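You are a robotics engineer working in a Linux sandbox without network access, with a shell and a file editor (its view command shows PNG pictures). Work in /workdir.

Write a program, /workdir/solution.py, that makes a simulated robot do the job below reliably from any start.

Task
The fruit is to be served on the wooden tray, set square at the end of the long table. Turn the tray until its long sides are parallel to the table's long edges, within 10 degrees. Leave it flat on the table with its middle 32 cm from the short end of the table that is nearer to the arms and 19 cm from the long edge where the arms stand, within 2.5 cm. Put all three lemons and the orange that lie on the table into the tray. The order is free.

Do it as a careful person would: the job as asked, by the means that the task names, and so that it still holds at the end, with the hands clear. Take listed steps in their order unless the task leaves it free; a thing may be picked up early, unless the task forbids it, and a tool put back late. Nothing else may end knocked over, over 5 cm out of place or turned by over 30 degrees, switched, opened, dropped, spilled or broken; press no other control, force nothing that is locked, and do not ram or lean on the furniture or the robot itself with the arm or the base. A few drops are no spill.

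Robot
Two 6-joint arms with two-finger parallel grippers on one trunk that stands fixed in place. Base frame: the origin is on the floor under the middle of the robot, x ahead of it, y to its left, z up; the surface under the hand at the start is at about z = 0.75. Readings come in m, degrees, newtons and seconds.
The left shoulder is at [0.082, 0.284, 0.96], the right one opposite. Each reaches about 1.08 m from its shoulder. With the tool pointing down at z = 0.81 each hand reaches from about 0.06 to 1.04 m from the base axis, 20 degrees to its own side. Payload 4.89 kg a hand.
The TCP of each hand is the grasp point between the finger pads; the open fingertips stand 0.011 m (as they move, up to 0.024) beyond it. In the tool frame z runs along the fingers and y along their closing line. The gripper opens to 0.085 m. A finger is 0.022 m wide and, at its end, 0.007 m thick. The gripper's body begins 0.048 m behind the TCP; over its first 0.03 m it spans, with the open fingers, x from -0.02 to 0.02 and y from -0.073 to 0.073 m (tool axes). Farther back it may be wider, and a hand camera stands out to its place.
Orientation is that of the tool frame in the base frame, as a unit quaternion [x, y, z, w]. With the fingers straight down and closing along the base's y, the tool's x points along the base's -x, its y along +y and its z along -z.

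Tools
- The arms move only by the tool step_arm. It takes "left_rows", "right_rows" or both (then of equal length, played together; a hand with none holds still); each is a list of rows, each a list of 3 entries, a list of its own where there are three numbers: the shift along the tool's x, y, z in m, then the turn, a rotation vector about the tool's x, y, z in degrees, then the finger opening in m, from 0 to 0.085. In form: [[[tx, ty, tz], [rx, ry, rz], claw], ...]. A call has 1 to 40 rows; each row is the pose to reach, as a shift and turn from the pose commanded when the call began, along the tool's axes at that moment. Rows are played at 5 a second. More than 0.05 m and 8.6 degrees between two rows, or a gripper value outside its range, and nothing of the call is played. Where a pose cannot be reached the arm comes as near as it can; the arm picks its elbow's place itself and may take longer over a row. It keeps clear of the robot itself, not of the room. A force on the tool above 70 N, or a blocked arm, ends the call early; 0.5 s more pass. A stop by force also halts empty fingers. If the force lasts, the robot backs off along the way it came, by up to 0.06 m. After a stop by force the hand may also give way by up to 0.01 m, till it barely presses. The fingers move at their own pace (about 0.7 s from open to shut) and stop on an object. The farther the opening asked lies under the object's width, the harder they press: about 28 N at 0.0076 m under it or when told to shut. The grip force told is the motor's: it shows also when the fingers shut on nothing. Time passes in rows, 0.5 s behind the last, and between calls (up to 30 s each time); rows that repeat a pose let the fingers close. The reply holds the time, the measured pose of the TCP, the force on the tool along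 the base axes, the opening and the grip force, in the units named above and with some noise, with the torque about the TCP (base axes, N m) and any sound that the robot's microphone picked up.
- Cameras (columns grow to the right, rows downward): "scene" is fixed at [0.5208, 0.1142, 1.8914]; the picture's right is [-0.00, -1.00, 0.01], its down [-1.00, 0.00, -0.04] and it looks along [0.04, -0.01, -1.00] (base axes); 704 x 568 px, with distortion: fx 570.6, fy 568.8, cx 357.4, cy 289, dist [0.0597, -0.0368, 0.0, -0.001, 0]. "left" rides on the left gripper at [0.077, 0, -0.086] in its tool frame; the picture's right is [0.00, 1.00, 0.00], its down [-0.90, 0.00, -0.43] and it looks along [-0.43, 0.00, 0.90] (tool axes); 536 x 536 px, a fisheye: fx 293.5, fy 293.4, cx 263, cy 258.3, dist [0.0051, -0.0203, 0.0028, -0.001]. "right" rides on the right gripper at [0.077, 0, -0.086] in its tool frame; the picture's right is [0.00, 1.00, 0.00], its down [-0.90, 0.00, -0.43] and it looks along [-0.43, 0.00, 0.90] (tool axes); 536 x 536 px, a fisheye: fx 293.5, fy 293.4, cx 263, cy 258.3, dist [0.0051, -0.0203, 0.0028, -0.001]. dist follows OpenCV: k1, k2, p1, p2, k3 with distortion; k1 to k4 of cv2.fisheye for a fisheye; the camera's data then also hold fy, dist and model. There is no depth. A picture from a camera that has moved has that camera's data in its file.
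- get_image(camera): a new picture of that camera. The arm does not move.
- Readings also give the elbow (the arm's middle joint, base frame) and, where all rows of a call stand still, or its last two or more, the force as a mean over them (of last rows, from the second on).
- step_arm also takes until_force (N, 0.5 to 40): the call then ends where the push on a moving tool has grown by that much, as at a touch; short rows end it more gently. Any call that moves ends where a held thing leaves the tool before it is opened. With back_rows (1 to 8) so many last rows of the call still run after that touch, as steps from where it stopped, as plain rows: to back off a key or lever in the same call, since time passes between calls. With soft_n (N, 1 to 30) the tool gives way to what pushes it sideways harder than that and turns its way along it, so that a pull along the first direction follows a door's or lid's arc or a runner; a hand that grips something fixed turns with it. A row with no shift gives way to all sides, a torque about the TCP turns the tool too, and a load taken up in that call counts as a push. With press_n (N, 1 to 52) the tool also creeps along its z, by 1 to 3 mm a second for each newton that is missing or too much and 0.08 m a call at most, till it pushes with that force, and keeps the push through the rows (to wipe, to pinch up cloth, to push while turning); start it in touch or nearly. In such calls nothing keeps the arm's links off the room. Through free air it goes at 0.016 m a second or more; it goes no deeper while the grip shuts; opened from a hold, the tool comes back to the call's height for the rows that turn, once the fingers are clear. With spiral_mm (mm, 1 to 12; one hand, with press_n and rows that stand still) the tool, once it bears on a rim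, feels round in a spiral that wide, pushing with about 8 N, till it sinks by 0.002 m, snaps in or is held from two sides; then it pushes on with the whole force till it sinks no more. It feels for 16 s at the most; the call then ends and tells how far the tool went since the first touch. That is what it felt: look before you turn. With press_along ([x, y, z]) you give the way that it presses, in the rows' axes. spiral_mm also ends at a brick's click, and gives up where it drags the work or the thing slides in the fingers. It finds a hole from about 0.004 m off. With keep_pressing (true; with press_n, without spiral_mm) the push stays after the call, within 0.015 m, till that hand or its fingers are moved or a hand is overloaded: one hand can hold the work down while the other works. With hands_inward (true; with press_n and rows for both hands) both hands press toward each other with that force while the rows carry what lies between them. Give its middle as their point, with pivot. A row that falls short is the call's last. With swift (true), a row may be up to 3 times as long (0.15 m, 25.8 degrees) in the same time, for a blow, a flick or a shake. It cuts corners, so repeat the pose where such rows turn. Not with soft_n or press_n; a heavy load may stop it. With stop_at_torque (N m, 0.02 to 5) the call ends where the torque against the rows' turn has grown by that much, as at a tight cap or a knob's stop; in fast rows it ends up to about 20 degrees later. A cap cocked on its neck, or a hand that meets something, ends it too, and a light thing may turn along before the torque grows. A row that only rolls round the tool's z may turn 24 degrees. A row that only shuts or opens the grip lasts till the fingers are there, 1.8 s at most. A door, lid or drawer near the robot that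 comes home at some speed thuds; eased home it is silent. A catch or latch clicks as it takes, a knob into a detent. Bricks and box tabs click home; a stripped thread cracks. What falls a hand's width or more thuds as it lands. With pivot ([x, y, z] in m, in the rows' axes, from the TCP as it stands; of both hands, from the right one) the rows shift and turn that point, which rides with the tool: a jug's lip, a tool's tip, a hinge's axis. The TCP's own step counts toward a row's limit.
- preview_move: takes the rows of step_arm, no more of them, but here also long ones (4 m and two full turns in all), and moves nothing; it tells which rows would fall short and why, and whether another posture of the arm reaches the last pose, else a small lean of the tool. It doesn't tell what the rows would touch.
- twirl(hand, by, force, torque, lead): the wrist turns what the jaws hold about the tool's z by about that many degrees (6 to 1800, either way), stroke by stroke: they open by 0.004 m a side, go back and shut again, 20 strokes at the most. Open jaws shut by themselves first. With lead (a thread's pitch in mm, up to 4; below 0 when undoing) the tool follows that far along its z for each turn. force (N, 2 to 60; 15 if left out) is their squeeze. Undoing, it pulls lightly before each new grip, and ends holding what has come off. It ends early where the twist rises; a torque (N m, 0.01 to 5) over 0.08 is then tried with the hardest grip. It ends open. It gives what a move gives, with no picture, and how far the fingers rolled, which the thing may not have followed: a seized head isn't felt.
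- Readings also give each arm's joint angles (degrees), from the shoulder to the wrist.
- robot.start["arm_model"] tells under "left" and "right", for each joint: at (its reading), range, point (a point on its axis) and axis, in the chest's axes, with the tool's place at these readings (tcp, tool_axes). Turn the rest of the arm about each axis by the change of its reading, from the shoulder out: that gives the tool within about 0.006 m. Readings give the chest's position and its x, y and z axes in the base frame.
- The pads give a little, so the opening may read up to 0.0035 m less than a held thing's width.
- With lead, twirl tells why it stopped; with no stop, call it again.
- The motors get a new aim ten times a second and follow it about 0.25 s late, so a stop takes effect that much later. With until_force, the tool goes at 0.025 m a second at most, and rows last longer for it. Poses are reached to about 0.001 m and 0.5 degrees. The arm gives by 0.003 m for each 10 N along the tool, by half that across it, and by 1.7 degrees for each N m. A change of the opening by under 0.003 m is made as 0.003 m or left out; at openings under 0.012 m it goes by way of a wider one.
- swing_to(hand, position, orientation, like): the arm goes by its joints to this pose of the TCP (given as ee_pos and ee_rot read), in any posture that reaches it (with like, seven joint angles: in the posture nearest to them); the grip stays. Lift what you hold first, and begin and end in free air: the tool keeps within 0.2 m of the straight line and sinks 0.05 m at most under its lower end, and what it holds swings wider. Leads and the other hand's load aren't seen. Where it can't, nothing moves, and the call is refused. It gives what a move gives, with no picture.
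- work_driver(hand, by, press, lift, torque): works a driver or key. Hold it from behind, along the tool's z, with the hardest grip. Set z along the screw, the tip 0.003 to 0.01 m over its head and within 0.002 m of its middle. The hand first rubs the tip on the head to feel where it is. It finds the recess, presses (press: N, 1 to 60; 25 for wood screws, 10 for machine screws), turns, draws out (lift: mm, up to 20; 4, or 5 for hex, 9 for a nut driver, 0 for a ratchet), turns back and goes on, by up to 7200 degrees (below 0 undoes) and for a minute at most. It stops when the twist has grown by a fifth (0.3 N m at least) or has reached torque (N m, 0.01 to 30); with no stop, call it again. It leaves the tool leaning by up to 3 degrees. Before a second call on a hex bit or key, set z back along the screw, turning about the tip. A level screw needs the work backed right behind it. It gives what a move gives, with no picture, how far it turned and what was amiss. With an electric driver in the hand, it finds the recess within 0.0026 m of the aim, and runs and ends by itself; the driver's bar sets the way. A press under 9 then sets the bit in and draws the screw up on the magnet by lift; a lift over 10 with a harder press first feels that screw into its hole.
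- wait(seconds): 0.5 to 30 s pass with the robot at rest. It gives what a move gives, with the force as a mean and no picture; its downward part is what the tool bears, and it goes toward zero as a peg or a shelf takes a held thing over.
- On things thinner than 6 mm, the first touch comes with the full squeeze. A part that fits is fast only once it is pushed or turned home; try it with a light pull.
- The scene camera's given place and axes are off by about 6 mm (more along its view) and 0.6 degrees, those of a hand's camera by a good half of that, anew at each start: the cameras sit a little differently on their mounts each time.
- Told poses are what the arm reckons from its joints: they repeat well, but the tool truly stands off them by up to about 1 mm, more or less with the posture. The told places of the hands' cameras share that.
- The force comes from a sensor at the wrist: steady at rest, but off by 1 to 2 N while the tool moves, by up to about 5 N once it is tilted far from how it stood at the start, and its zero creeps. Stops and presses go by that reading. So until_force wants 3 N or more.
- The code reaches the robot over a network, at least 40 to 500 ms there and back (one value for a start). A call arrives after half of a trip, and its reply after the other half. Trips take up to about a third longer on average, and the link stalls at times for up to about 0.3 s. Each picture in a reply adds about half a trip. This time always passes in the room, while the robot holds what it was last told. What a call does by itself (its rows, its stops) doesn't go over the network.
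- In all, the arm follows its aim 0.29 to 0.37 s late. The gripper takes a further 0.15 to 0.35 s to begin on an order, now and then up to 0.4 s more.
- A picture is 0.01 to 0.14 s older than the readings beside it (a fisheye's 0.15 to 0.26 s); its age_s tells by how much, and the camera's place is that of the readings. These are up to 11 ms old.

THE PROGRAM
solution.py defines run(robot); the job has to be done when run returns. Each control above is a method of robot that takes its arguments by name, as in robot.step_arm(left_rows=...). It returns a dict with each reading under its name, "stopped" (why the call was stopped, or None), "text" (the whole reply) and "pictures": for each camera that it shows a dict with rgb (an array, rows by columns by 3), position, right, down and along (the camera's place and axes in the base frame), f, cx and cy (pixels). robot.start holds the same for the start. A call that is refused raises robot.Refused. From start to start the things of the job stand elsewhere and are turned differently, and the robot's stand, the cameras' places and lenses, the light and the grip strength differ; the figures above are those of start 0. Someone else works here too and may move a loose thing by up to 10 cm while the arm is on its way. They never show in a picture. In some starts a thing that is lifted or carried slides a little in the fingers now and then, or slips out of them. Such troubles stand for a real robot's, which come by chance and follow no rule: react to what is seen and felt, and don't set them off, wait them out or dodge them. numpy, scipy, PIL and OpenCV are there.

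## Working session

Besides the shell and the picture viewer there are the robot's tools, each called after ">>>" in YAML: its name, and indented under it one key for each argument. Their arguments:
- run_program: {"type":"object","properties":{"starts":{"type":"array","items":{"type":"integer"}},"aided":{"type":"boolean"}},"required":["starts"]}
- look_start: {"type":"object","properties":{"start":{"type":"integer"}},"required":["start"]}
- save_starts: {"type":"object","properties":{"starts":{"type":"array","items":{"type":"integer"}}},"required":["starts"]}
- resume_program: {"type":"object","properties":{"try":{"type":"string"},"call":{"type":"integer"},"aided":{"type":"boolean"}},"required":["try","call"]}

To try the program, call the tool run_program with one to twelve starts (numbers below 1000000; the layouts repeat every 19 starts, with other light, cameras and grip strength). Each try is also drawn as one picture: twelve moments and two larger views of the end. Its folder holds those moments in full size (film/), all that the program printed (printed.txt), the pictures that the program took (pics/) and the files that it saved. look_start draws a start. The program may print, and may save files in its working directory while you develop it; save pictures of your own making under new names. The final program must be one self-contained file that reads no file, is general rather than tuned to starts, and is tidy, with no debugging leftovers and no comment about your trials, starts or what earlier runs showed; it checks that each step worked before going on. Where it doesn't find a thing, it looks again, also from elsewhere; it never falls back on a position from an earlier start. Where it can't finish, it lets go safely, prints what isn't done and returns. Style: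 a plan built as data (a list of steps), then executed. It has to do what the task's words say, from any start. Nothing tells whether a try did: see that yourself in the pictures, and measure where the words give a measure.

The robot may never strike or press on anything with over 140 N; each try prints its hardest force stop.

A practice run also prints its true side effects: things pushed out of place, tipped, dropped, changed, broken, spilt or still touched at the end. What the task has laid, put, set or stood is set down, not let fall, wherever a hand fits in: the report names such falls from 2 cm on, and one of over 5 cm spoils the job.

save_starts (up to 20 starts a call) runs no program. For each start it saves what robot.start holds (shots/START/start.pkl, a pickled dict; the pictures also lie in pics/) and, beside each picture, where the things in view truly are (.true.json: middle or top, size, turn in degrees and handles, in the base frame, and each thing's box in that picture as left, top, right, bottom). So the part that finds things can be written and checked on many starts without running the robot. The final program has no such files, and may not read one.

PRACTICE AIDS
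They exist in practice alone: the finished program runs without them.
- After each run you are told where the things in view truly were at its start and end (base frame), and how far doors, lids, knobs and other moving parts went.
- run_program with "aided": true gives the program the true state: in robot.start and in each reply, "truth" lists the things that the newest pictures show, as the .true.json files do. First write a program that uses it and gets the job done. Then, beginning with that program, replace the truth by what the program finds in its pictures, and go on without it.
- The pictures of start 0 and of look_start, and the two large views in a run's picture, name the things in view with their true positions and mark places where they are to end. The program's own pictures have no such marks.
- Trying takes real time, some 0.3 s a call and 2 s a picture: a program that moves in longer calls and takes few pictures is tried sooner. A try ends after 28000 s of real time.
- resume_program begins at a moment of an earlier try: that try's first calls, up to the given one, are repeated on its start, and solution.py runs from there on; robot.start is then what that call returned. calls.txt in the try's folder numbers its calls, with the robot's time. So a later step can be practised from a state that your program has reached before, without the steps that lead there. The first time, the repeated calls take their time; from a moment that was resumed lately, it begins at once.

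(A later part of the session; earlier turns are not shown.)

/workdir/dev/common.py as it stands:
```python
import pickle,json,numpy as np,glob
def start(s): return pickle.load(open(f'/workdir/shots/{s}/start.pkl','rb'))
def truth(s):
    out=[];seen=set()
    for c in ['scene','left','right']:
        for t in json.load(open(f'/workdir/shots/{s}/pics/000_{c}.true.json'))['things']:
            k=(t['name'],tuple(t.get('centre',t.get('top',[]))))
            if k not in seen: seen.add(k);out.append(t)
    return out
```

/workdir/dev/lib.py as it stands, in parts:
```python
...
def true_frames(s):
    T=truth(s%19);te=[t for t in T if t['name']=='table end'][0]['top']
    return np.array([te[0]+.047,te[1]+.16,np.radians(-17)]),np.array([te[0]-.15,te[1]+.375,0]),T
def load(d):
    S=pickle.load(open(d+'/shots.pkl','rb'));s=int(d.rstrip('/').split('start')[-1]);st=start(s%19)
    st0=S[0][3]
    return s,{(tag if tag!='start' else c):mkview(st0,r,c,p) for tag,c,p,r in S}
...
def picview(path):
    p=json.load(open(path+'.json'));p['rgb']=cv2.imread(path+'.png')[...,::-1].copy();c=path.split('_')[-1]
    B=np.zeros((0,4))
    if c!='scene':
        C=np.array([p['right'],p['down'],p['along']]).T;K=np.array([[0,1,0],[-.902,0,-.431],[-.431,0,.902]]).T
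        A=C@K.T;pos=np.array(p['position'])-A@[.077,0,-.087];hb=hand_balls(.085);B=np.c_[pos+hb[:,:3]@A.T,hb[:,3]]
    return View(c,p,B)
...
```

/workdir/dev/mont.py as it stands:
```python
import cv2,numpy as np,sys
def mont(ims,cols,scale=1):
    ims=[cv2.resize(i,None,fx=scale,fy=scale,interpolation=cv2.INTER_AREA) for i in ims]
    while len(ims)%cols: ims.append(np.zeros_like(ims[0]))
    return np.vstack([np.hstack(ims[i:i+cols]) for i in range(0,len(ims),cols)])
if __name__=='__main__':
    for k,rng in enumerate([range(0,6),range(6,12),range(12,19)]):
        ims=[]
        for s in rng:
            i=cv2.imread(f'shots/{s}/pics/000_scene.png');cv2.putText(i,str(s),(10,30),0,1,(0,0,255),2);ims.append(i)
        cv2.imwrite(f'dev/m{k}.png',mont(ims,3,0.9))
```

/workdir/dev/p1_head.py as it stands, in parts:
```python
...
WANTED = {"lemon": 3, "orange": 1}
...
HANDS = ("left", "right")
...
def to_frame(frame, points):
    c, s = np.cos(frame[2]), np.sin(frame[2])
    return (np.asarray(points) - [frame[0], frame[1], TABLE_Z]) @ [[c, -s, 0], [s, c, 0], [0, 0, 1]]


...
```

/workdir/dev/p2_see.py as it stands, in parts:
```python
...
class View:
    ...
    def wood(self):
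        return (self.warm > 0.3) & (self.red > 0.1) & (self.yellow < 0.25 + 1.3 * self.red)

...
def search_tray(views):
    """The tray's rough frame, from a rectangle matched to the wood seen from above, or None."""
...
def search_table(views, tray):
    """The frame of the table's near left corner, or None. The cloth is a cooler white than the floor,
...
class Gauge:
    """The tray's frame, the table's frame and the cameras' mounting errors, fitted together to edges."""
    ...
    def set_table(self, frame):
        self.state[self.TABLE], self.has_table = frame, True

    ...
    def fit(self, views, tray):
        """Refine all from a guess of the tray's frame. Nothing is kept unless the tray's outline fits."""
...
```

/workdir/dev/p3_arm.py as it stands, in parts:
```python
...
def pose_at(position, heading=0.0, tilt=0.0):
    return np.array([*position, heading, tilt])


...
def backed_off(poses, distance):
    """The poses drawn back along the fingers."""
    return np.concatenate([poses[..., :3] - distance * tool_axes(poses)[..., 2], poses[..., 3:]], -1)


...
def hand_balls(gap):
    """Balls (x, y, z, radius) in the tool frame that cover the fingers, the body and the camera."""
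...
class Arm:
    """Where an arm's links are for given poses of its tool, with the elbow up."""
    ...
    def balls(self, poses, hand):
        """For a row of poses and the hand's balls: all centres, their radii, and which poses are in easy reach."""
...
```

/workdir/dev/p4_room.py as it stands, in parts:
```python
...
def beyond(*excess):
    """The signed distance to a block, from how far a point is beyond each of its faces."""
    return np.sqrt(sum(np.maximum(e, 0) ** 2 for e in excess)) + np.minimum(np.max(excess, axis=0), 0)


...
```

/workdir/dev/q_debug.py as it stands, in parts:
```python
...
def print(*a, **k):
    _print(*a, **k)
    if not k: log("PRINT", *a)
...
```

>>> run_program:
  starts: [40,41,42,43]
  aided: true

```text
start 40: the program ran to its end; ended at 277 s after 121 calls; force stops 0; side effects: none; picture: runs/011_start40/film.png
truly, at the start (base frame, m): wooden tray middle [0.787, 0.26, 0.783], turned -107.0 degrees; table end top [0.74, 0.1, 0.75], turned -90.0 degrees; lemon middle [0.866, -0.316, 0.775], turned -50.0 degrees; tray top [0.787, 0.26, 0.761], turned -107.0 degrees; lemon middle [0.752, -0.123, 0.776], turned 81.0 degrees; lemon middle [0.642, -0.186, 0.778], turned -170.0 degrees; orange middle [0.947, -0.189, 0.784], turned -123.0 degrees; tied ruscus bunch middle [0.992, -0.296, 1.038], turned -90.0 degrees; glass vase middle [0.961, -0.313, 0.842], turned -90.0 degrees; sketched canvas middle [0.831, -0.567, 0.891], turned -94.0 degrees; table easel middle [0.824, -0.562, 0.855], turned -94.0 degrees; easel back leg middle [0.866, -0.565, 0.85], turned to 26.0 degrees (shut 0.0, open 26.0)
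truly, at the end (base frame, m): wooden tray middle [0.77, 0.174, 0.781], turned -94.0 degrees; table end top [0.74, 0.1, 0.75], turned -90.0 degrees; lemon middle [0.824, 0.033, 0.784], turned -34.0 degrees; tray top [0.77, 0.174, 0.759], turned -94.0 degrees; lemon middle [0.768, 0.131, 0.785], turned 61.0 degrees; lemon middle [0.712, 0.252, 0.787], turned 180.0 degrees; orange middle [0.836, 0.274, 0.793], turned -48.0 degrees
truly, parts that move: easel back leg turns from 0 (shut) to 26 (open) degrees: 26 at the start, 14.5 to 26 on the way, 14.5 at the end; wing nut turns from -180 (shut) to 0 (open) degrees: -0 at the start, -0 to -0 on the way, -0 at the end; easel back leg turns from 0 (shut) to 26 (open) degrees: 26 at the start, 26 to 26 on the way, 26 at the end; easel back leg turns from 0 (shut) to 26 (open) degrees: 14.5 at the start, 14.5 to 14.5 on the way, 14.5 at the end
The tray is set and the fruit is served.

start 41: the program ran to its end; ended at 302 s after 122 calls; force stops 0; side effects: none; picture: runs/011_start41/film.png
truly, at the start (base frame, m): wooden tray middle [0.737, 0.26, 0.783], turned -107.0 degrees; table end top [0.69, 0.1, 0.75], turned -90.0 degrees; lemon middle [0.816, -0.316, 0.775], turned -50.0 degrees; tray top [0.737, 0.26, 0.761], turned -107.0 degrees; lemon middle [0.693, -0.149, 0.776], turned -103.0 degrees; lemon middle [0.62, -0.334, 0.778], turned -90.0 degrees; orange middle [0.897, -0.189, 0.784], turned -123.0 degrees; sketched canvas middle [0.781, -0.567, 0.891], turned -94.0 degrees; table easel middle [0.774, -0.562, 0.855], turned -94.0 degrees; easel back leg middle [0.816, -0.565, 0.85], turned to 26.0 degrees (shut 0.0, open 26.0); tied ruscus bunch middle [0.942, -0.296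, 1.038], turned -90.0 degrees; glass vase middle [0.911, -0.313, 0.842], turned -90.0 degrees; linen placemat middle [0.725, -0.602, 0.751], its own corners [[0.611, -0.443, 0.751], [0.613, -0.763, 0.751], [0.839, -0.761, 0.751], [0.837, -0.441, 0.751]], 100% lying open; half burnt candle middle [0.935, -0.622, 0.892], turned -70.0 degrees; glass candle holder middle [0.935, -0.622, 0.81], turned -90.0 degrees; workshop card middle [0.719, -0.703, 0.751], its own corners [[0.628, -0.641, 0.751], [0.625, -0.761, 0.751], [0.81, -0.764, 0.751], [0.813, -0.644, 0.751]], 100% lying open
truly, at the end (base frame, m): wooden tray middle [0.721, 0.175, 0.781], turned -94.0 degrees; table end top [0.69, 0.1, 0.75], turned -90.0 degrees; lemon middle [0.777, 0.035, 0.784], turned -32.0 degrees; tray top [0.721, 0.175, 0.759], turned -94.0 degrees; lemon middle [0.666, 0.25, 0.785], turned -113.0 degrees; lemon middle [0.719, 0.126, 0.787], turned -105.0 degrees; orange middle [0.782, 0.249, 0.793], turned -128.0 degrees; sketched canvas middle [0.781, -0.567, 0.891], turned -94.0 degrees; table easel middle [0.774, -0.562, 0.855], turned -94.0 degrees
truly, parts that move: easel back leg turns from 0 (shut) to 26 (open) degrees: 26 at the start, 14.5 to 26 on the way, 14.5 at the end; wing nut turns from -180 (shut) to 0 (open) degrees: -0 at the start, -0 to -0 on the way, -0 at the end; easel back leg turns from 0 (shut) to 26 (open) degrees: 26 at the start, 26 to 26 on the way, 26 at the end; easel back leg turns from 0 (shut) to 26 (open) degrees: 14.5 at the start, 14.5 to 14.5 on the way, 14.5 at the end
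The tray is set and the fruit is served.

start 42: the program ran to its end; ended at 299 s after 121 calls; force stops 0; side effects: none; picture: runs/011_start42/film.png
truly, at the start (base frame, m): wooden tray middle [0.687, 0.31, 0.783], turned -107.0 degrees; table end top [0.64, 0.15, 0.75], turned -90.0 degrees; lemon middle [0.766, -0.266, 0.775], turned -50.0 degrees; tray top [0.687, 0.31, 0.761], turned -107.0 degrees; lemon middle [0.592, -0.127, 0.776], turned -134.0 degrees; lemon middle [0.57, -0.284, 0.778], turned -90.0 degrees; orange middle [0.847, -0.139, 0.784], turned -123.0 degrees; tied ruscus bunch middle [0.892, -0.246, 1.038], turned -90.0 degrees; sketched canvas middle [0.731, -0.517, 0.891], turned -94.0 degrees; glass vase middle [0.861, -0.263, 0.842], turned -90.0 degrees; easel back leg middle [0.766, -0.515, 0.85], turned to 26.0 degrees (shut 0.0, open 26.0); table easel middle [0.724, -0.512, 0.855], turned -94.0 degrees; half burnt candle middle [0.885, -0.572, 0.892], turned -70.0 degrees; linen placemat middle [0.675, -0.552, 0.751], its own corners [[0.561, -0.393, 0.751], [0.563, -0.713, 0.751], [0.789, -0.711, 0.751], [0.787, -0.391, 0.751]], 100% lying open; glass candle holder middle [0.885, -0.572, 0.81], turned -90.0 degrees; half burnt candle middle [0.875, 0.043, 0.803], turned -70.0 degrees
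truly, at the end (base frame, m): wooden tray middle [0.67, 0.224, 0.781], turned -94.0 degrees; table end top [0.64, 0.15, 0.75], turned -90.0 degrees; lemon middle [0.738, 0.321, 0.784], turned -45.0 degrees; tray top [0.67, 0.224, 0.759], turned -94.0 degrees; lemon middle [0.611, 0.3, 0.785], turned -137.0 degrees; lemon middle [0.665, 0.176, 0.787], turned -111.0 degrees; orange middle [0.719, 0.086, 0.793], turned -98.0 degrees; sketched canvas middle [0.731, -0.517, 0.891], turned -94.0 degrees; table easel middle [0.724, -0.512, 0.855], turned -94.0 degrees; paper slip middle [0.592, -0.672, 0.755], its own corners [[0.586, -0.652, 0.756], [0.586, -0.691, 0.755], [0.599, -0.691, 0.755], [0.599, -0.652, 0.756]], 100% lying open; flat paint brush middle [0.616, -0.682, 0.76], turned 97.0 degrees; easel back leg middle [0.766, -0.515, 0.85], turned to 26.0 degrees (shut 0.0, open 26.0); ball pen middle [0.605, -0.68, 0.76], turned -82.0 degrees; glass palette middle [0.621, -0.666, 0.753], turned -88.0 degrees; linen placemat middle [0.675, -0.552, 0.751], its own corners [[0.561, -0.393, 0.751], [0.563, -0.713, 0.751], [0.789, -0.711, 0.751], [0.787, -0.391, 0.751]], 100% lying open; workshop card middle [0.669, -0.653, 0.751], its own corners [[0.578, -0.591, 0.751], [0.575, -0.711, 0.751], [0.76, -0.714, 0.751], [0.763, -0.594, 0.751]], 100% lying open
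truly, parts that move: easel back leg turns from 0 (shut) to 26 (open) degrees: 26 at the start, 14.5 to 26 on the way, 26 at the end; wing nut turns from -180 (shut) to 0 (open) degrees: -0 at the start, -0 to -0 on the way, -0 at the end; easel back leg turns from 0 (shut) to 26 (open) degrees: 14.5 at the start, 14.5 to 14.5 on the way, 14.5 at the end; easel back leg turns from 0 (shut) to 26 (open) degrees: 26 at the start, 26 to 26 on the way, 26 at the end
The tray is set and the fruit is served.

start 43: the program ran to its end; ended at 398 s after 185 calls; force stops 0; side effects: none; picture: runs/011_start43/film.png
truly, at the start (base frame, m): wooden tray middle [0.787, 0.31, 0.783], turned -107.0 degrees; table end top [0.74, 0.15, 0.75], turned -90.0 degrees; lemon middle [0.866, -0.266, 0.775], turned -50.0 degrees; tray top [0.787, 0.31, 0.761], turned -107.0 degrees; lemon middle [0.767, -0.148, 0.776], turned 110.0 degrees; lemon middle [0.673, -0.116, 0.778], turned 41.0 degrees; orange middle [0.947, -0.139, 0.784], turned -123.0 degrees; sketched canvas middle [0.831, -0.517, 0.891], turned -94.0 degrees; table easel middle [0.824, -0.512, 0.855], turned -94.0 degrees; tied ruscus bunch middle [0.992, -0.246, 1.038], turned -90.0 degrees; easel back leg middle [0.866, -0.515, 0.85], turned to 26.0 degrees (shut 0.0, open 26.0); glass vase middle [0.961, -0.263, 0.842], turned -90.0 degrees; linen placemat middle [0.775, -0.552, 0.751], its own corners [[0.661, -0.393, 0.751], [0.663, -0.713, 0.751], [0.889, -0.711, 0.751], [0.887, -0.391, 0.751]], 100% lying open
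truly, at the end (base frame, m): wooden tray middle [0.77, 0.224, 0.781], turned -94.0 degrees; table end top [0.74, 0.15, 0.75], turned -90.0 degrees; lemon middle [0.866, -0.266, 0.775], turned -50.0 degrees; tray top [0.77, 0.224, 0.759], turned -94.0 degrees; lemon middle [0.704, 0.155, 0.785], turned 110.0 degrees; lemon middle [0.719, 0.305, 0.787], turned 46.0 degrees; orange middle [0.822, 0.176, 0.793], turned -113.0 degrees
truly, parts that move: easel back leg turns from 0 (shut) to 26 (open) degrees: 26 at the start, 14.5 to 26 on the way, 14.5 at the end; wing nut turns from -180 (shut) to 0 (open) degrees: -0 at the start, -0 to -0 on the way, -0 at the end; easel back leg turns from 0 (shut) to 26 (open) degrees: 26 at the start, 26 to 26 on the way, 26 at the end; easel back leg turns from 0 (shut) to 26 (open) degrees: 14.5 at the start, 14.5 to 14.5 on the way, 14.5 at the end
Looking again, as there is no room to take the lemon.
Looking again, as there is no room to take the lemon.
Looking again, as there is no room to take the lemon.
Looking again, as there is no room to take the lemon.
Looking again, as there is no room to take the lemon.
Looking again, as there is no room to take the lemon.
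Looking again, as there is no room to take the lemon.
Looking again, as there is no room to take the lemon.
Looking again, as there is no room to take the lemon.
Looking again, as there is no room to take the lemon.
Not done: 1 of 3 lemons not in the tray.
```

```bash
cd /workdir/runs; grep -v "MOVED\|STOP\| held" 011_start43/log.txt | cut -c1-200 | head -22;  grep -h " grasp" 011_start4[012]/log.txt | cut -c1-200 | awk 'NR%2==0'; grep -h "held\|tray \[" 011_start4[12]/log.txt | cut -c1-120
```

```text
  41.8 survey [0.37 0.35 0.  ] [ 5.949e-01  5.265e-01 -2.000e-04] [ 0.7865  0.3097 -0.2964] [[0.959, -0.258, 0.061, 0.19], [0.976, 0.039, 0.049, 0.136]] [[-0.06, -0.96, -0.0], [-0.01, -0.73, 0.08]]
  55.3 look [ 0.7864  0.3096 -0.2963] [ 0.7698  0.2244 -0.0697] [('o', [0.951, -0.146], 1), ('l', [0.669, -0.127], 1), ('l', [0.769, -0.159], 1), ('l', [0.863, -0.262], 1)]
  66.0  grip tray [ 0.7867  0.3101 -0.2959]
  73.4  tray [(0.0109, [1.4, 3.0, -0.3]), (0.0109, [-3.9, -6.0, 2.2])]
  77.6  tray [(0.0109, [0.8, 3.8, -5.3]), (0.0109, [-0.8, -2.9, -4.4])]
  82.5  tray [(0.0109, [-1.2, -0.3, 0.3]), (0.0109, [-0.2, 0.5, -0.1])]
 107.8 look [ 0.7692  0.2234 -0.069 ] [ 0.7696  0.2244 -0.0698] [('l', [0.67, -0.121], 1), ('l', [0.768, -0.155], 1), ('o', [0.95, -0.144], 1), ('l', [0.863, -0.263], 1)]
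 107.8  grasp lemon [ 0.67  -0.121  0.777] 0.0274 40 [0.1 0.1] left 0.081 [35.  0.] [0.71 0.3 ] [40.  0.]
 113.6  close [ 0.6687 -0.1183  0.7787] 0.0287 40 True
 113.6  grasp lemon [ 0.669 -0.118  0.779] 0.0287 40 [0.1] left 0.083 [35.  0.] [0.71 0.3 ] [40.  0.]
 149.2  grasp lemon [ 0.768 -0.155  0.775] 0.0254 105 [0.6 0.5] right 0.078 [-60.  10.] [0.7  0.15] [-60.  10.]
 156.9  close [ 0.7693 -0.1497  0.7752] 0.0252 105 True
 156.9  grasp lemon [ 0.769 -0.15   0.775] 0.0252 105 [0.5] right 0.078 [-60.  10.] [0.7  0.15] [-60.  10.]
 188.6  grasp lemon [ 0.863 -0.263  0.775] 0.0254 315 [502.1  25.1] right 0.077 [-35.  40.] [0.83 0.17] [-20.  40.]
 192.2  close [ 0.8662 -0.2632  0.7746] 0.0246 130 True
 192.2  grasp lemon [ 0.866 -0.263  0.775] 0.0246 130 [98.9] right 0.076 [-35.  40.] [0.83 0.17] [-20.  40.]
 192.2 PRINT Looking again, as there is no room to take the lemon.
 212.6 look [ 0.7692  0.2233 -0.0691] [ 0.7695  0.2243 -0.07  ] [('l', [0.716, 0.302], 1), ('l', [0.704, 0.152], 1), ('o', [0.95, -0.144], 1), ('l', [0.864, -0.263], 1)]
 212.6  grasp orange [ 0.95  -0.144  0.784] 0.0343 0 [501.8   2.1] right 0.085 [-30.  40.] [0.83 0.17] [-20.  40.]
 217.9  close [ 0.9518 -0.1403  0.7844] 0.0344 0 True
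 217.9  grasp orange [ 0.952 -0.14   0.784] 0.0344 0 [2.] right 0.085 [-30.  40.] [0.83 0.17] [-20.  40.]
 245.2  grasp lemon [ 0.864 -0.263  0.775] 0.0254 315 [502.3  42.6] right 0.077 [-35.  40.] [0.79 0.09] [ 0. 40.]
 113.9  grasp lemon [ 0.644 -0.185  0.778] 0.0282 190 [0.1] left 0.082 [10.  0.] [0.71 0.25] [0. 0.]
 155.7  grasp lemon [ 0.751 -0.126  0.776] 0.0257 80 [0.4] right 0.077 [75.  0.] [0.77 0.13] [60.  0.]
 190.6  grasp lemon [ 0.865 -0.313  0.774] 0.0245 310 [3.4] right 0.076 [-35.  40.] [0.82 0.03] [-20.  40.]
 224.1  grasp orange [ 0.951 -0.191  0.784] 0.0341 0 [2.5] right 0.085 [-35.  40.] [0.84 0.27] [40. 40.]
 123.1  grasp lemon [ 0.695 -0.146  0.775] 0.0254 255 [0.4] left 0.077 [70.  0.] [0.67 0.25] [60.  0.]
 166.7  grasp lemon [ 0.619 -0.329  0.778] 0.0282 265 [0.5] right 0.083 [75.  0.] [0.72 0.13] [60.  0.]
 208.5  grasp lemon [ 0.816 -0.313  0.775] 0.0247 135 [3.1] right 0.077 [-30.  40.] [0.77 0.04] [-20.  40.]
 253.0  grasp orange [ 0.904 -0.192  0.785] 0.0346 0 [1.8] left 0.085 [-35.  40.] [0.79 0.25] [-40.  40.]
 121.4  grasp lemon [ 0.593 -0.124  0.775] 0.0253 225 [0.2] left 0.077 [40.  0.] [0.61 0.3 ] [40.  0.]
 163.8  grasp lemon [ 0.57  -0.282  0.778] 0.0282 265 [0.5] right 0.083 [75.  0.] [0.67 0.18] [60.  0.]
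 211.5  grasp lemon [ 0.763 -0.262  0.775] 0.0251 145 [1.3] left 0.078 [-20.  35.] [0.74 0.32] [-20.  35.]
 252.9  grasp orange [ 0.848 -0.14   0.785] 0.0346 0 [2.6] left 0.085 [-45.  35.] [0.72 0.08] [-20.  35.]
  71.6  grip tray [ 0.7367  0.26   -0.2967]
  79.9  tray [(0.0107, [0.2, 4.9, 0.0]), (0.0105, [-4.0, -7.6, 1.0])]
  84.3    MOVED wooden tray [0.721 0.175 0.789] -94.0
  84.3  tray [(0.0107, [0.4, 6.0, -6.0]), (0.0107, [-1.2, -5.6, -3.6])]
  86.2    MOVED wooden tray [0.721 0.175 0.782] -94.0
  89.4  tray [(0.0107, [-0.7, -0.3, -0.4]), (0.0105, [-0.4, -0.1, 0.4])]
 142.4  held 11.2 0.0443 0.0495 [-0.6, -0.4, 1.0] [ 0.696 -0.146  0.776]
 149.7  held 11.4 0.0443 0.0495 [-0.1, -0.5, -0.4] [0.667 0.253 0.798]
 152.5  held 10.8 0.0443 0.0495 [-0.8, -0.5, 0.9] [0.668 0.253 0.785]
 186.3  held 12.6 0.0474 0.0545 [-0.7, 0.4, 3.5] [ 0.62  -0.33   0.779]
 194.8  held 12.3 0.0474 0.0545 [-0.9, -0.3, -0.6] [0.72  0.129 0.801]
 197.4  held 12.3 0.0474 0.0545 [-0.7, 0.1, 1.1] [0.721 0.13  0.788]
 226.1  held 12.6 0.0425 0.0493 [-1.4, 1.3, -0.1] [ 0.815 -0.312  0.778]
 232.6  held 10.5 0.0425 0.0485 [-1.0, 0.4, -1.8] [0.775 0.035 0.802]
 235.7  held 11.0 0.0425 0.0485 [-1.1, 0.4, 0.3] [0.774 0.036 0.787]
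 265.3  held 10.9 0.061 0.066 [-1.3, -0.9, 2.5] [ 0.904 -0.191  0.785]
 273.2  held 10.1 0.061 0.0655 [-0.8, -1.8, -1.6] [0.787 0.246 0.808]
 276.0  held 10.6 0.061 0.0655 [-0.9, -2.5, 0.6] [0.787 0.245 0.794]
  70.0  grip tray [ 0.6851  0.3095 -0.2937]
  78.3  tray [(0.0107, [1.3, 3.8, 0.8]), (0.0104, [-3.9, -6.9, 1.8])]
  82.7    MOVED wooden tray [0.67  0.224 0.79 ] -94.0
  82.7  tray [(0.0107, [1.0, 4.7, -5.2]), (0.0104, [-0.5, -4.1, -3.0])]
  85.0    MOVED wooden tray [0.67  0.224 0.782] -94.0
  88.0  tray [(0.0107, [0.3, 0.2, 1.6]), (0.0104, [-0.6, 0.5, 1.9])]
 138.6  held 17.2 0.0442 0.0487 [-0.1, -0.3, 3.1] [ 0.593 -0.124  0.776]
 146.5  held 17.0 0.0442 0.0487 [0.7, -0.3, -0.6] [0.612 0.302 0.799]
 149.2  held 16.8 0.0442 0.0487 [0.1, -0.1, 1.2] [0.612 0.302 0.786]
 183.2  held 12.5 0.0507 0.0545 [-0.6, 1.2, 2.8] [ 0.57  -0.283  0.779]
 191.5  held 11.1 0.0507 0.0539 [-0.7, 0.9, -0.7] [0.665 0.178 0.801]
 194.1  held 10.7 0.0507 0.0539 [0.2, 0.8, 1.5] [0.666 0.178 0.789]
 227.8  held 13.5 0.0469 0.0505 [-0.6, -0.7, 1.0] [ 0.764 -0.262  0.779]
 239.1  held 11.2 0.0469 0.0499 [0.4, -1.4, -0.2] [0.735 0.323 0.802]
 241.8  held 11.7 0.0469 0.0499 [0.1, -1.4, 0.8] [0.736 0.323 0.788]
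 264.9  held 16.3 0.061 0.0647 [0.2, -0.7, 0.7] [ 0.848 -0.141  0.784]
 270.5  held 15.5 0.061 0.0647 [0.6, -1.0, -1.5] [0.72  0.085 0.81 ]
 273.3  held 17.0 0.061 0.0653 [0.3, -1.5, 0.8] [0.72  0.085 0.796]
```

```bash
cd /workdir/dev; cat > t17.py <<'E'
from lib import *
from scipy.spatial import cKDTree
np.set_printoptions(precision=3,suppress=True,linewidth=200)
things={}
for s in range(19):
    off=true_frames(s)[1][:2]-[.54,.575]
    for f in glob.glob(f'../shots/{s}/pics/*.true.json'):
        for t in json.load(open(f))['things']:
            if 'centre' in t and 'size' in t and t['name'] not in WANTED:
                c=np.array(t['centre'])-[*off,0];things[t['name'],round(c[1],2)]=(c,t['size'],t.get('yaw'),t.get('tilt'),t.get('foot_top_z'))
for k,v in things.items():
    if v[0][1]<-.1 and v[4] and v[4][1]>.78: print(k,*v)
pickle.dump(things,open('things.pkl','wb'))
st=start(5);A={h:Arm(st,h) for h in HANDS};print({k:v for k,v in A['right'].__dict__.items()})
P0=cKDTree(np.load('plant.npz')['P'])
for off in ([.05,-.05,0],[.05,0,0],[.05,-.1,0]):
  off=np.array(off);print(off)
  for hand in HANDS:
   for h in (-35,-25,-15,0):
    o=[]
    for t in (25,35,40):
        p=pose_at(np.array([.816,-.216,.778])+off,*np.radians([h,t]))
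        c,r,e=A[hand].balls(np.array([p,backed_off(p,.05),backed_off(p,.1)]),hand_balls(.076));c=c-off
        d=1
        for k,(cc,size,yaw,tilt,z) in things.items():
            if ('canvas' in k[0] or 'easel' in k[0]) and z:
                l=to_frame((*cc[:2],np.radians(yaw)),c);d=min(d,(beyond(abs(l[...,0])-size[0]/2,abs(l[...,1])-max(size[1]/2,.04),c[...,2]-z[1])-r).min())
        v=(np.hypot(c[0,:12,0]-.911,c[0,:12,1]+.213)-.058-r[:12]).min()
        o.append(f'{int(e.all())} easel {d:.3f} vase {v:.3f} plant {(P0.query(c)[0]-r).min():.3f}')
    print(hand,h,*o,sep=' | ')
E
python t17.py
```

```text
('tied ruscus bunch', np.float64(-0.2)) [ 0.942 -0.196  1.038] [0.426, 0.366, 0.56] -90.0 0 [0.758, 1.319]
('sketched canvas', np.float64(-0.47)) [ 0.781 -0.467  0.891] [0.143, 0.014, 0.188] -94.0 21 [0.801, 0.981]
('table easel', np.float64(-0.46)) [ 0.774 -0.462  0.855] [0.172, 0.077, 0.208] -94.0 0 [0.751, 0.959]
('glass vase', np.float64(-0.21)) [ 0.911 -0.213  0.842] [0.119, 0.116, 0.184] -90.0 0 [0.75, 0.934]
('half burnt candle', np.float64(-0.52)) [ 0.935 -0.522  0.892] [0.065, 0.065, 0.061] -70.0 0 [0.862, 0.923]
('glass candle holder', np.float64(-0.52)) [ 0.935 -0.522  0.81 ] [0.081, 0.081, 0.121] -90.0 0 [0.75, 0.871]
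{'shoulder': array([ 0.06, -0.42,  0.96]), 'upper': np.float64(0.42498381026562276), 'fore': np.float64(0.3919729049036976), 'aside': np.float64(0.13398735999999997), 'hand_length': np.float64(0.24207764), 'wrist_length': np.float64(0.100002697255906)}
[ 0.05 -0.05  0.  ]
left | -35 | 0 easel 0.107 vase 0.004 plant 0.012 | 0 easel 0.109 vase 0.004 plant 0.036 | 0 easel 0.110 vase 0.003 plant 0.048
left | -25 | 0 easel 0.101 vase 0.012 plant 0.021 | 0 easel 0.102 vase 0.011 plant 0.046 | 0 easel 0.103 vase 0.010 plant 0.056
left | -15 | 0 easel 0.096 vase 0.019 plant 0.031 | 0 easel 0.097 vase 0.018 plant 0.054 | 0 easel 0.098 vase 0.018 plant 0.064
left | 0 | 0 easel 0.086 vase 0.030 plant 0.042 | 0 easel 0.086 vase 0.029 plant 0.065 | 0 easel 0.086 vase 0.029 plant 0.075
right | -35 | 1 easel 0.054 vase 0.004 plant 0.012 | 1 easel 0.081 vase 0.004 plant 0.036 | 1 easel 0.092 vase 0.003 plant 0.048
right | -25 | 1 easel 0.057 vase 0.012 plant 0.021 | 1 easel 0.083 vase 0.011 plant 0.046 | 1 easel 0.094 vase 0.010 plant 0.056
right | -15 | 1 easel 0.058 vase 0.019 plant 0.031 | 1 easel 0.085 vase 0.018 plant 0.054 | 1 easel 0.096 vase 0.018 plant 0.064
right | 0 | 1 easel 0.059 vase 0.030 plant 0.042 | 1 easel 0.086 vase 0.029 plant 0.065 | 1 easel 0.086 vase 0.029 plant 0.075
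[0.05 0.   0.  ]
left | -35 | 0 easel 0.107 vase 0.004 plant 0.012 | 1 easel 0.109 vase 0.004 plant 0.036 | 1 easel 0.110 vase 0.003 plant 0.048
left | -25 | 0 easel 0.101 vase 0.012 plant 0.021 | 1 easel 0.102 vase 0.011 plant 0.046 | 1 easel 0.103 vase 0.010 plant 0.056
left | -15 | 0 easel 0.096 vase 0.019 plant 0.031 | 0 easel 0.097 vase 0.018 plant 0.054 | 1 easel 0.098 vase 0.018 plant 0.064
left | 0 | 0 easel 0.086 vase 0.030 plant 0.042 | 0 easel 0.086 vase 0.029 plant 0.065 | 0 easel 0.086 vase 0.029 plant 0.075
right | -35 | 1 easel 0.043 vase 0.004 plant 0.012 | 1 easel 0.070 vase 0.004 plant 0.036 | 1 easel 0.082 vase 0.003 plant 0.048
right | -25 | 1 easel 0.046 vase 0.012 plant 0.021 | 1 easel 0.072 vase 0.011 plant 0.046 | 1 easel 0.083 vase 0.010 plant 0.056
right | -15 | 1 easel 0.048 vase 0.019 plant 0.031 | 1 easel 0.074 vase 0.018 plant 0.054 | 1 easel 0.085 vase 0.018 plant 0.064
right | 0 | 1 easel 0.049 vase 0.030 plant 0.042 | 1 easel 0.076 vase 0.029 plant 0.065 | 1 easel 0.086 vase 0.029 plant 0.075
[ 0.05 -0.1   0.  ]
left | -35 | 0 easel 0.107 vase 0.004 plant 0.012 | 0 easel 0.109 vase 0.004 plant 0.036 | 0 easel 0.110 vase 0.003 plant 0.048
left | -25 | 0 easel 0.101 vase 0.012 plant 0.021 | 0 easel 0.102 vase 0.011 plant 0.046 | 0 easel 0.103 vase 0.010 plant 0.056
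left | -15 | 0 easel 0.096 vase 0.019 plant 0.031 | 0 easel 0.097 vase 0.018 plant 0.054 | 0 easel 0.098 vase 0.018 plant 0.064
left | 0 | 0 easel 0.086 vase 0.030 plant 0.042 | 0 easel 0.086 vase 0.029 plant 0.065 | 0 easel 0.086 vase 0.029 plant 0.075
right | -35 | 1 easel 0.066 vase 0.004 plant 0.012 | 1 easel 0.092 vase 0.004 plant 0.036 | 1 easel 0.103 vase 0.003 plant 0.048
right | -25 | 1 easel 0.069 vase 0.012 plant 0.021 | 1 easel 0.095 vase 0.011 plant 0.046 | 1 easel 0.103 vase 0.010 plant 0.056
right | -15 | 1 easel 0.069 vase 0.019 plant 0.031 | 1 easel 0.096 vase 0.018 plant 0.054 | 1 easel 0.098 vase 0.018 plant 0.064
right | 0 | 1 easel 0.070 vase 0.030 plant 0.042 | 1 easel 0.086 vase 0.029 plant 0.065 | 1 easel 0.086 vase 0.029 plant 0.075
```

```bash
cd /workdir/dev; cat >> lib.py <<'E'
def survey_views(d):
    """scene, 3+ over tray, 4 around, fitted"""
    fs=sorted(glob.glob(d+'/pics/*.png'));fs=[f[:-4] for f in fs if '/000_' not in f]
    k=[i for i,f in enumerate(fs) if f.endswith('right')][0]
    views=[picview(f) for f in fs[:k]];around=[picview(f) for f in fs[k:k+4]]
    g=Gauge();g.fit(views,search_tray(views));t=search_table(views,g.tray);tr=g.tray
    g=Gauge();g.set_table(t);g.fit(views+around,tr)
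    return views,around,g
E
cat > t18.py <<'E'
from lib import *
ims=[]
for n in (41,43):
    views,around,g=survey_views(f'../runs/011_start{n}')
    for v in around:
        im=v.picture['rgb'][...,::-1].copy();w=v.wood();im[w&~ndimage.binary_erosion(w)]=(255,0,255);ims.append(im)
cv2.imwrite('a.png',mont(ims,4,.8))
E
python t18.py
```

```text
(no output)
```

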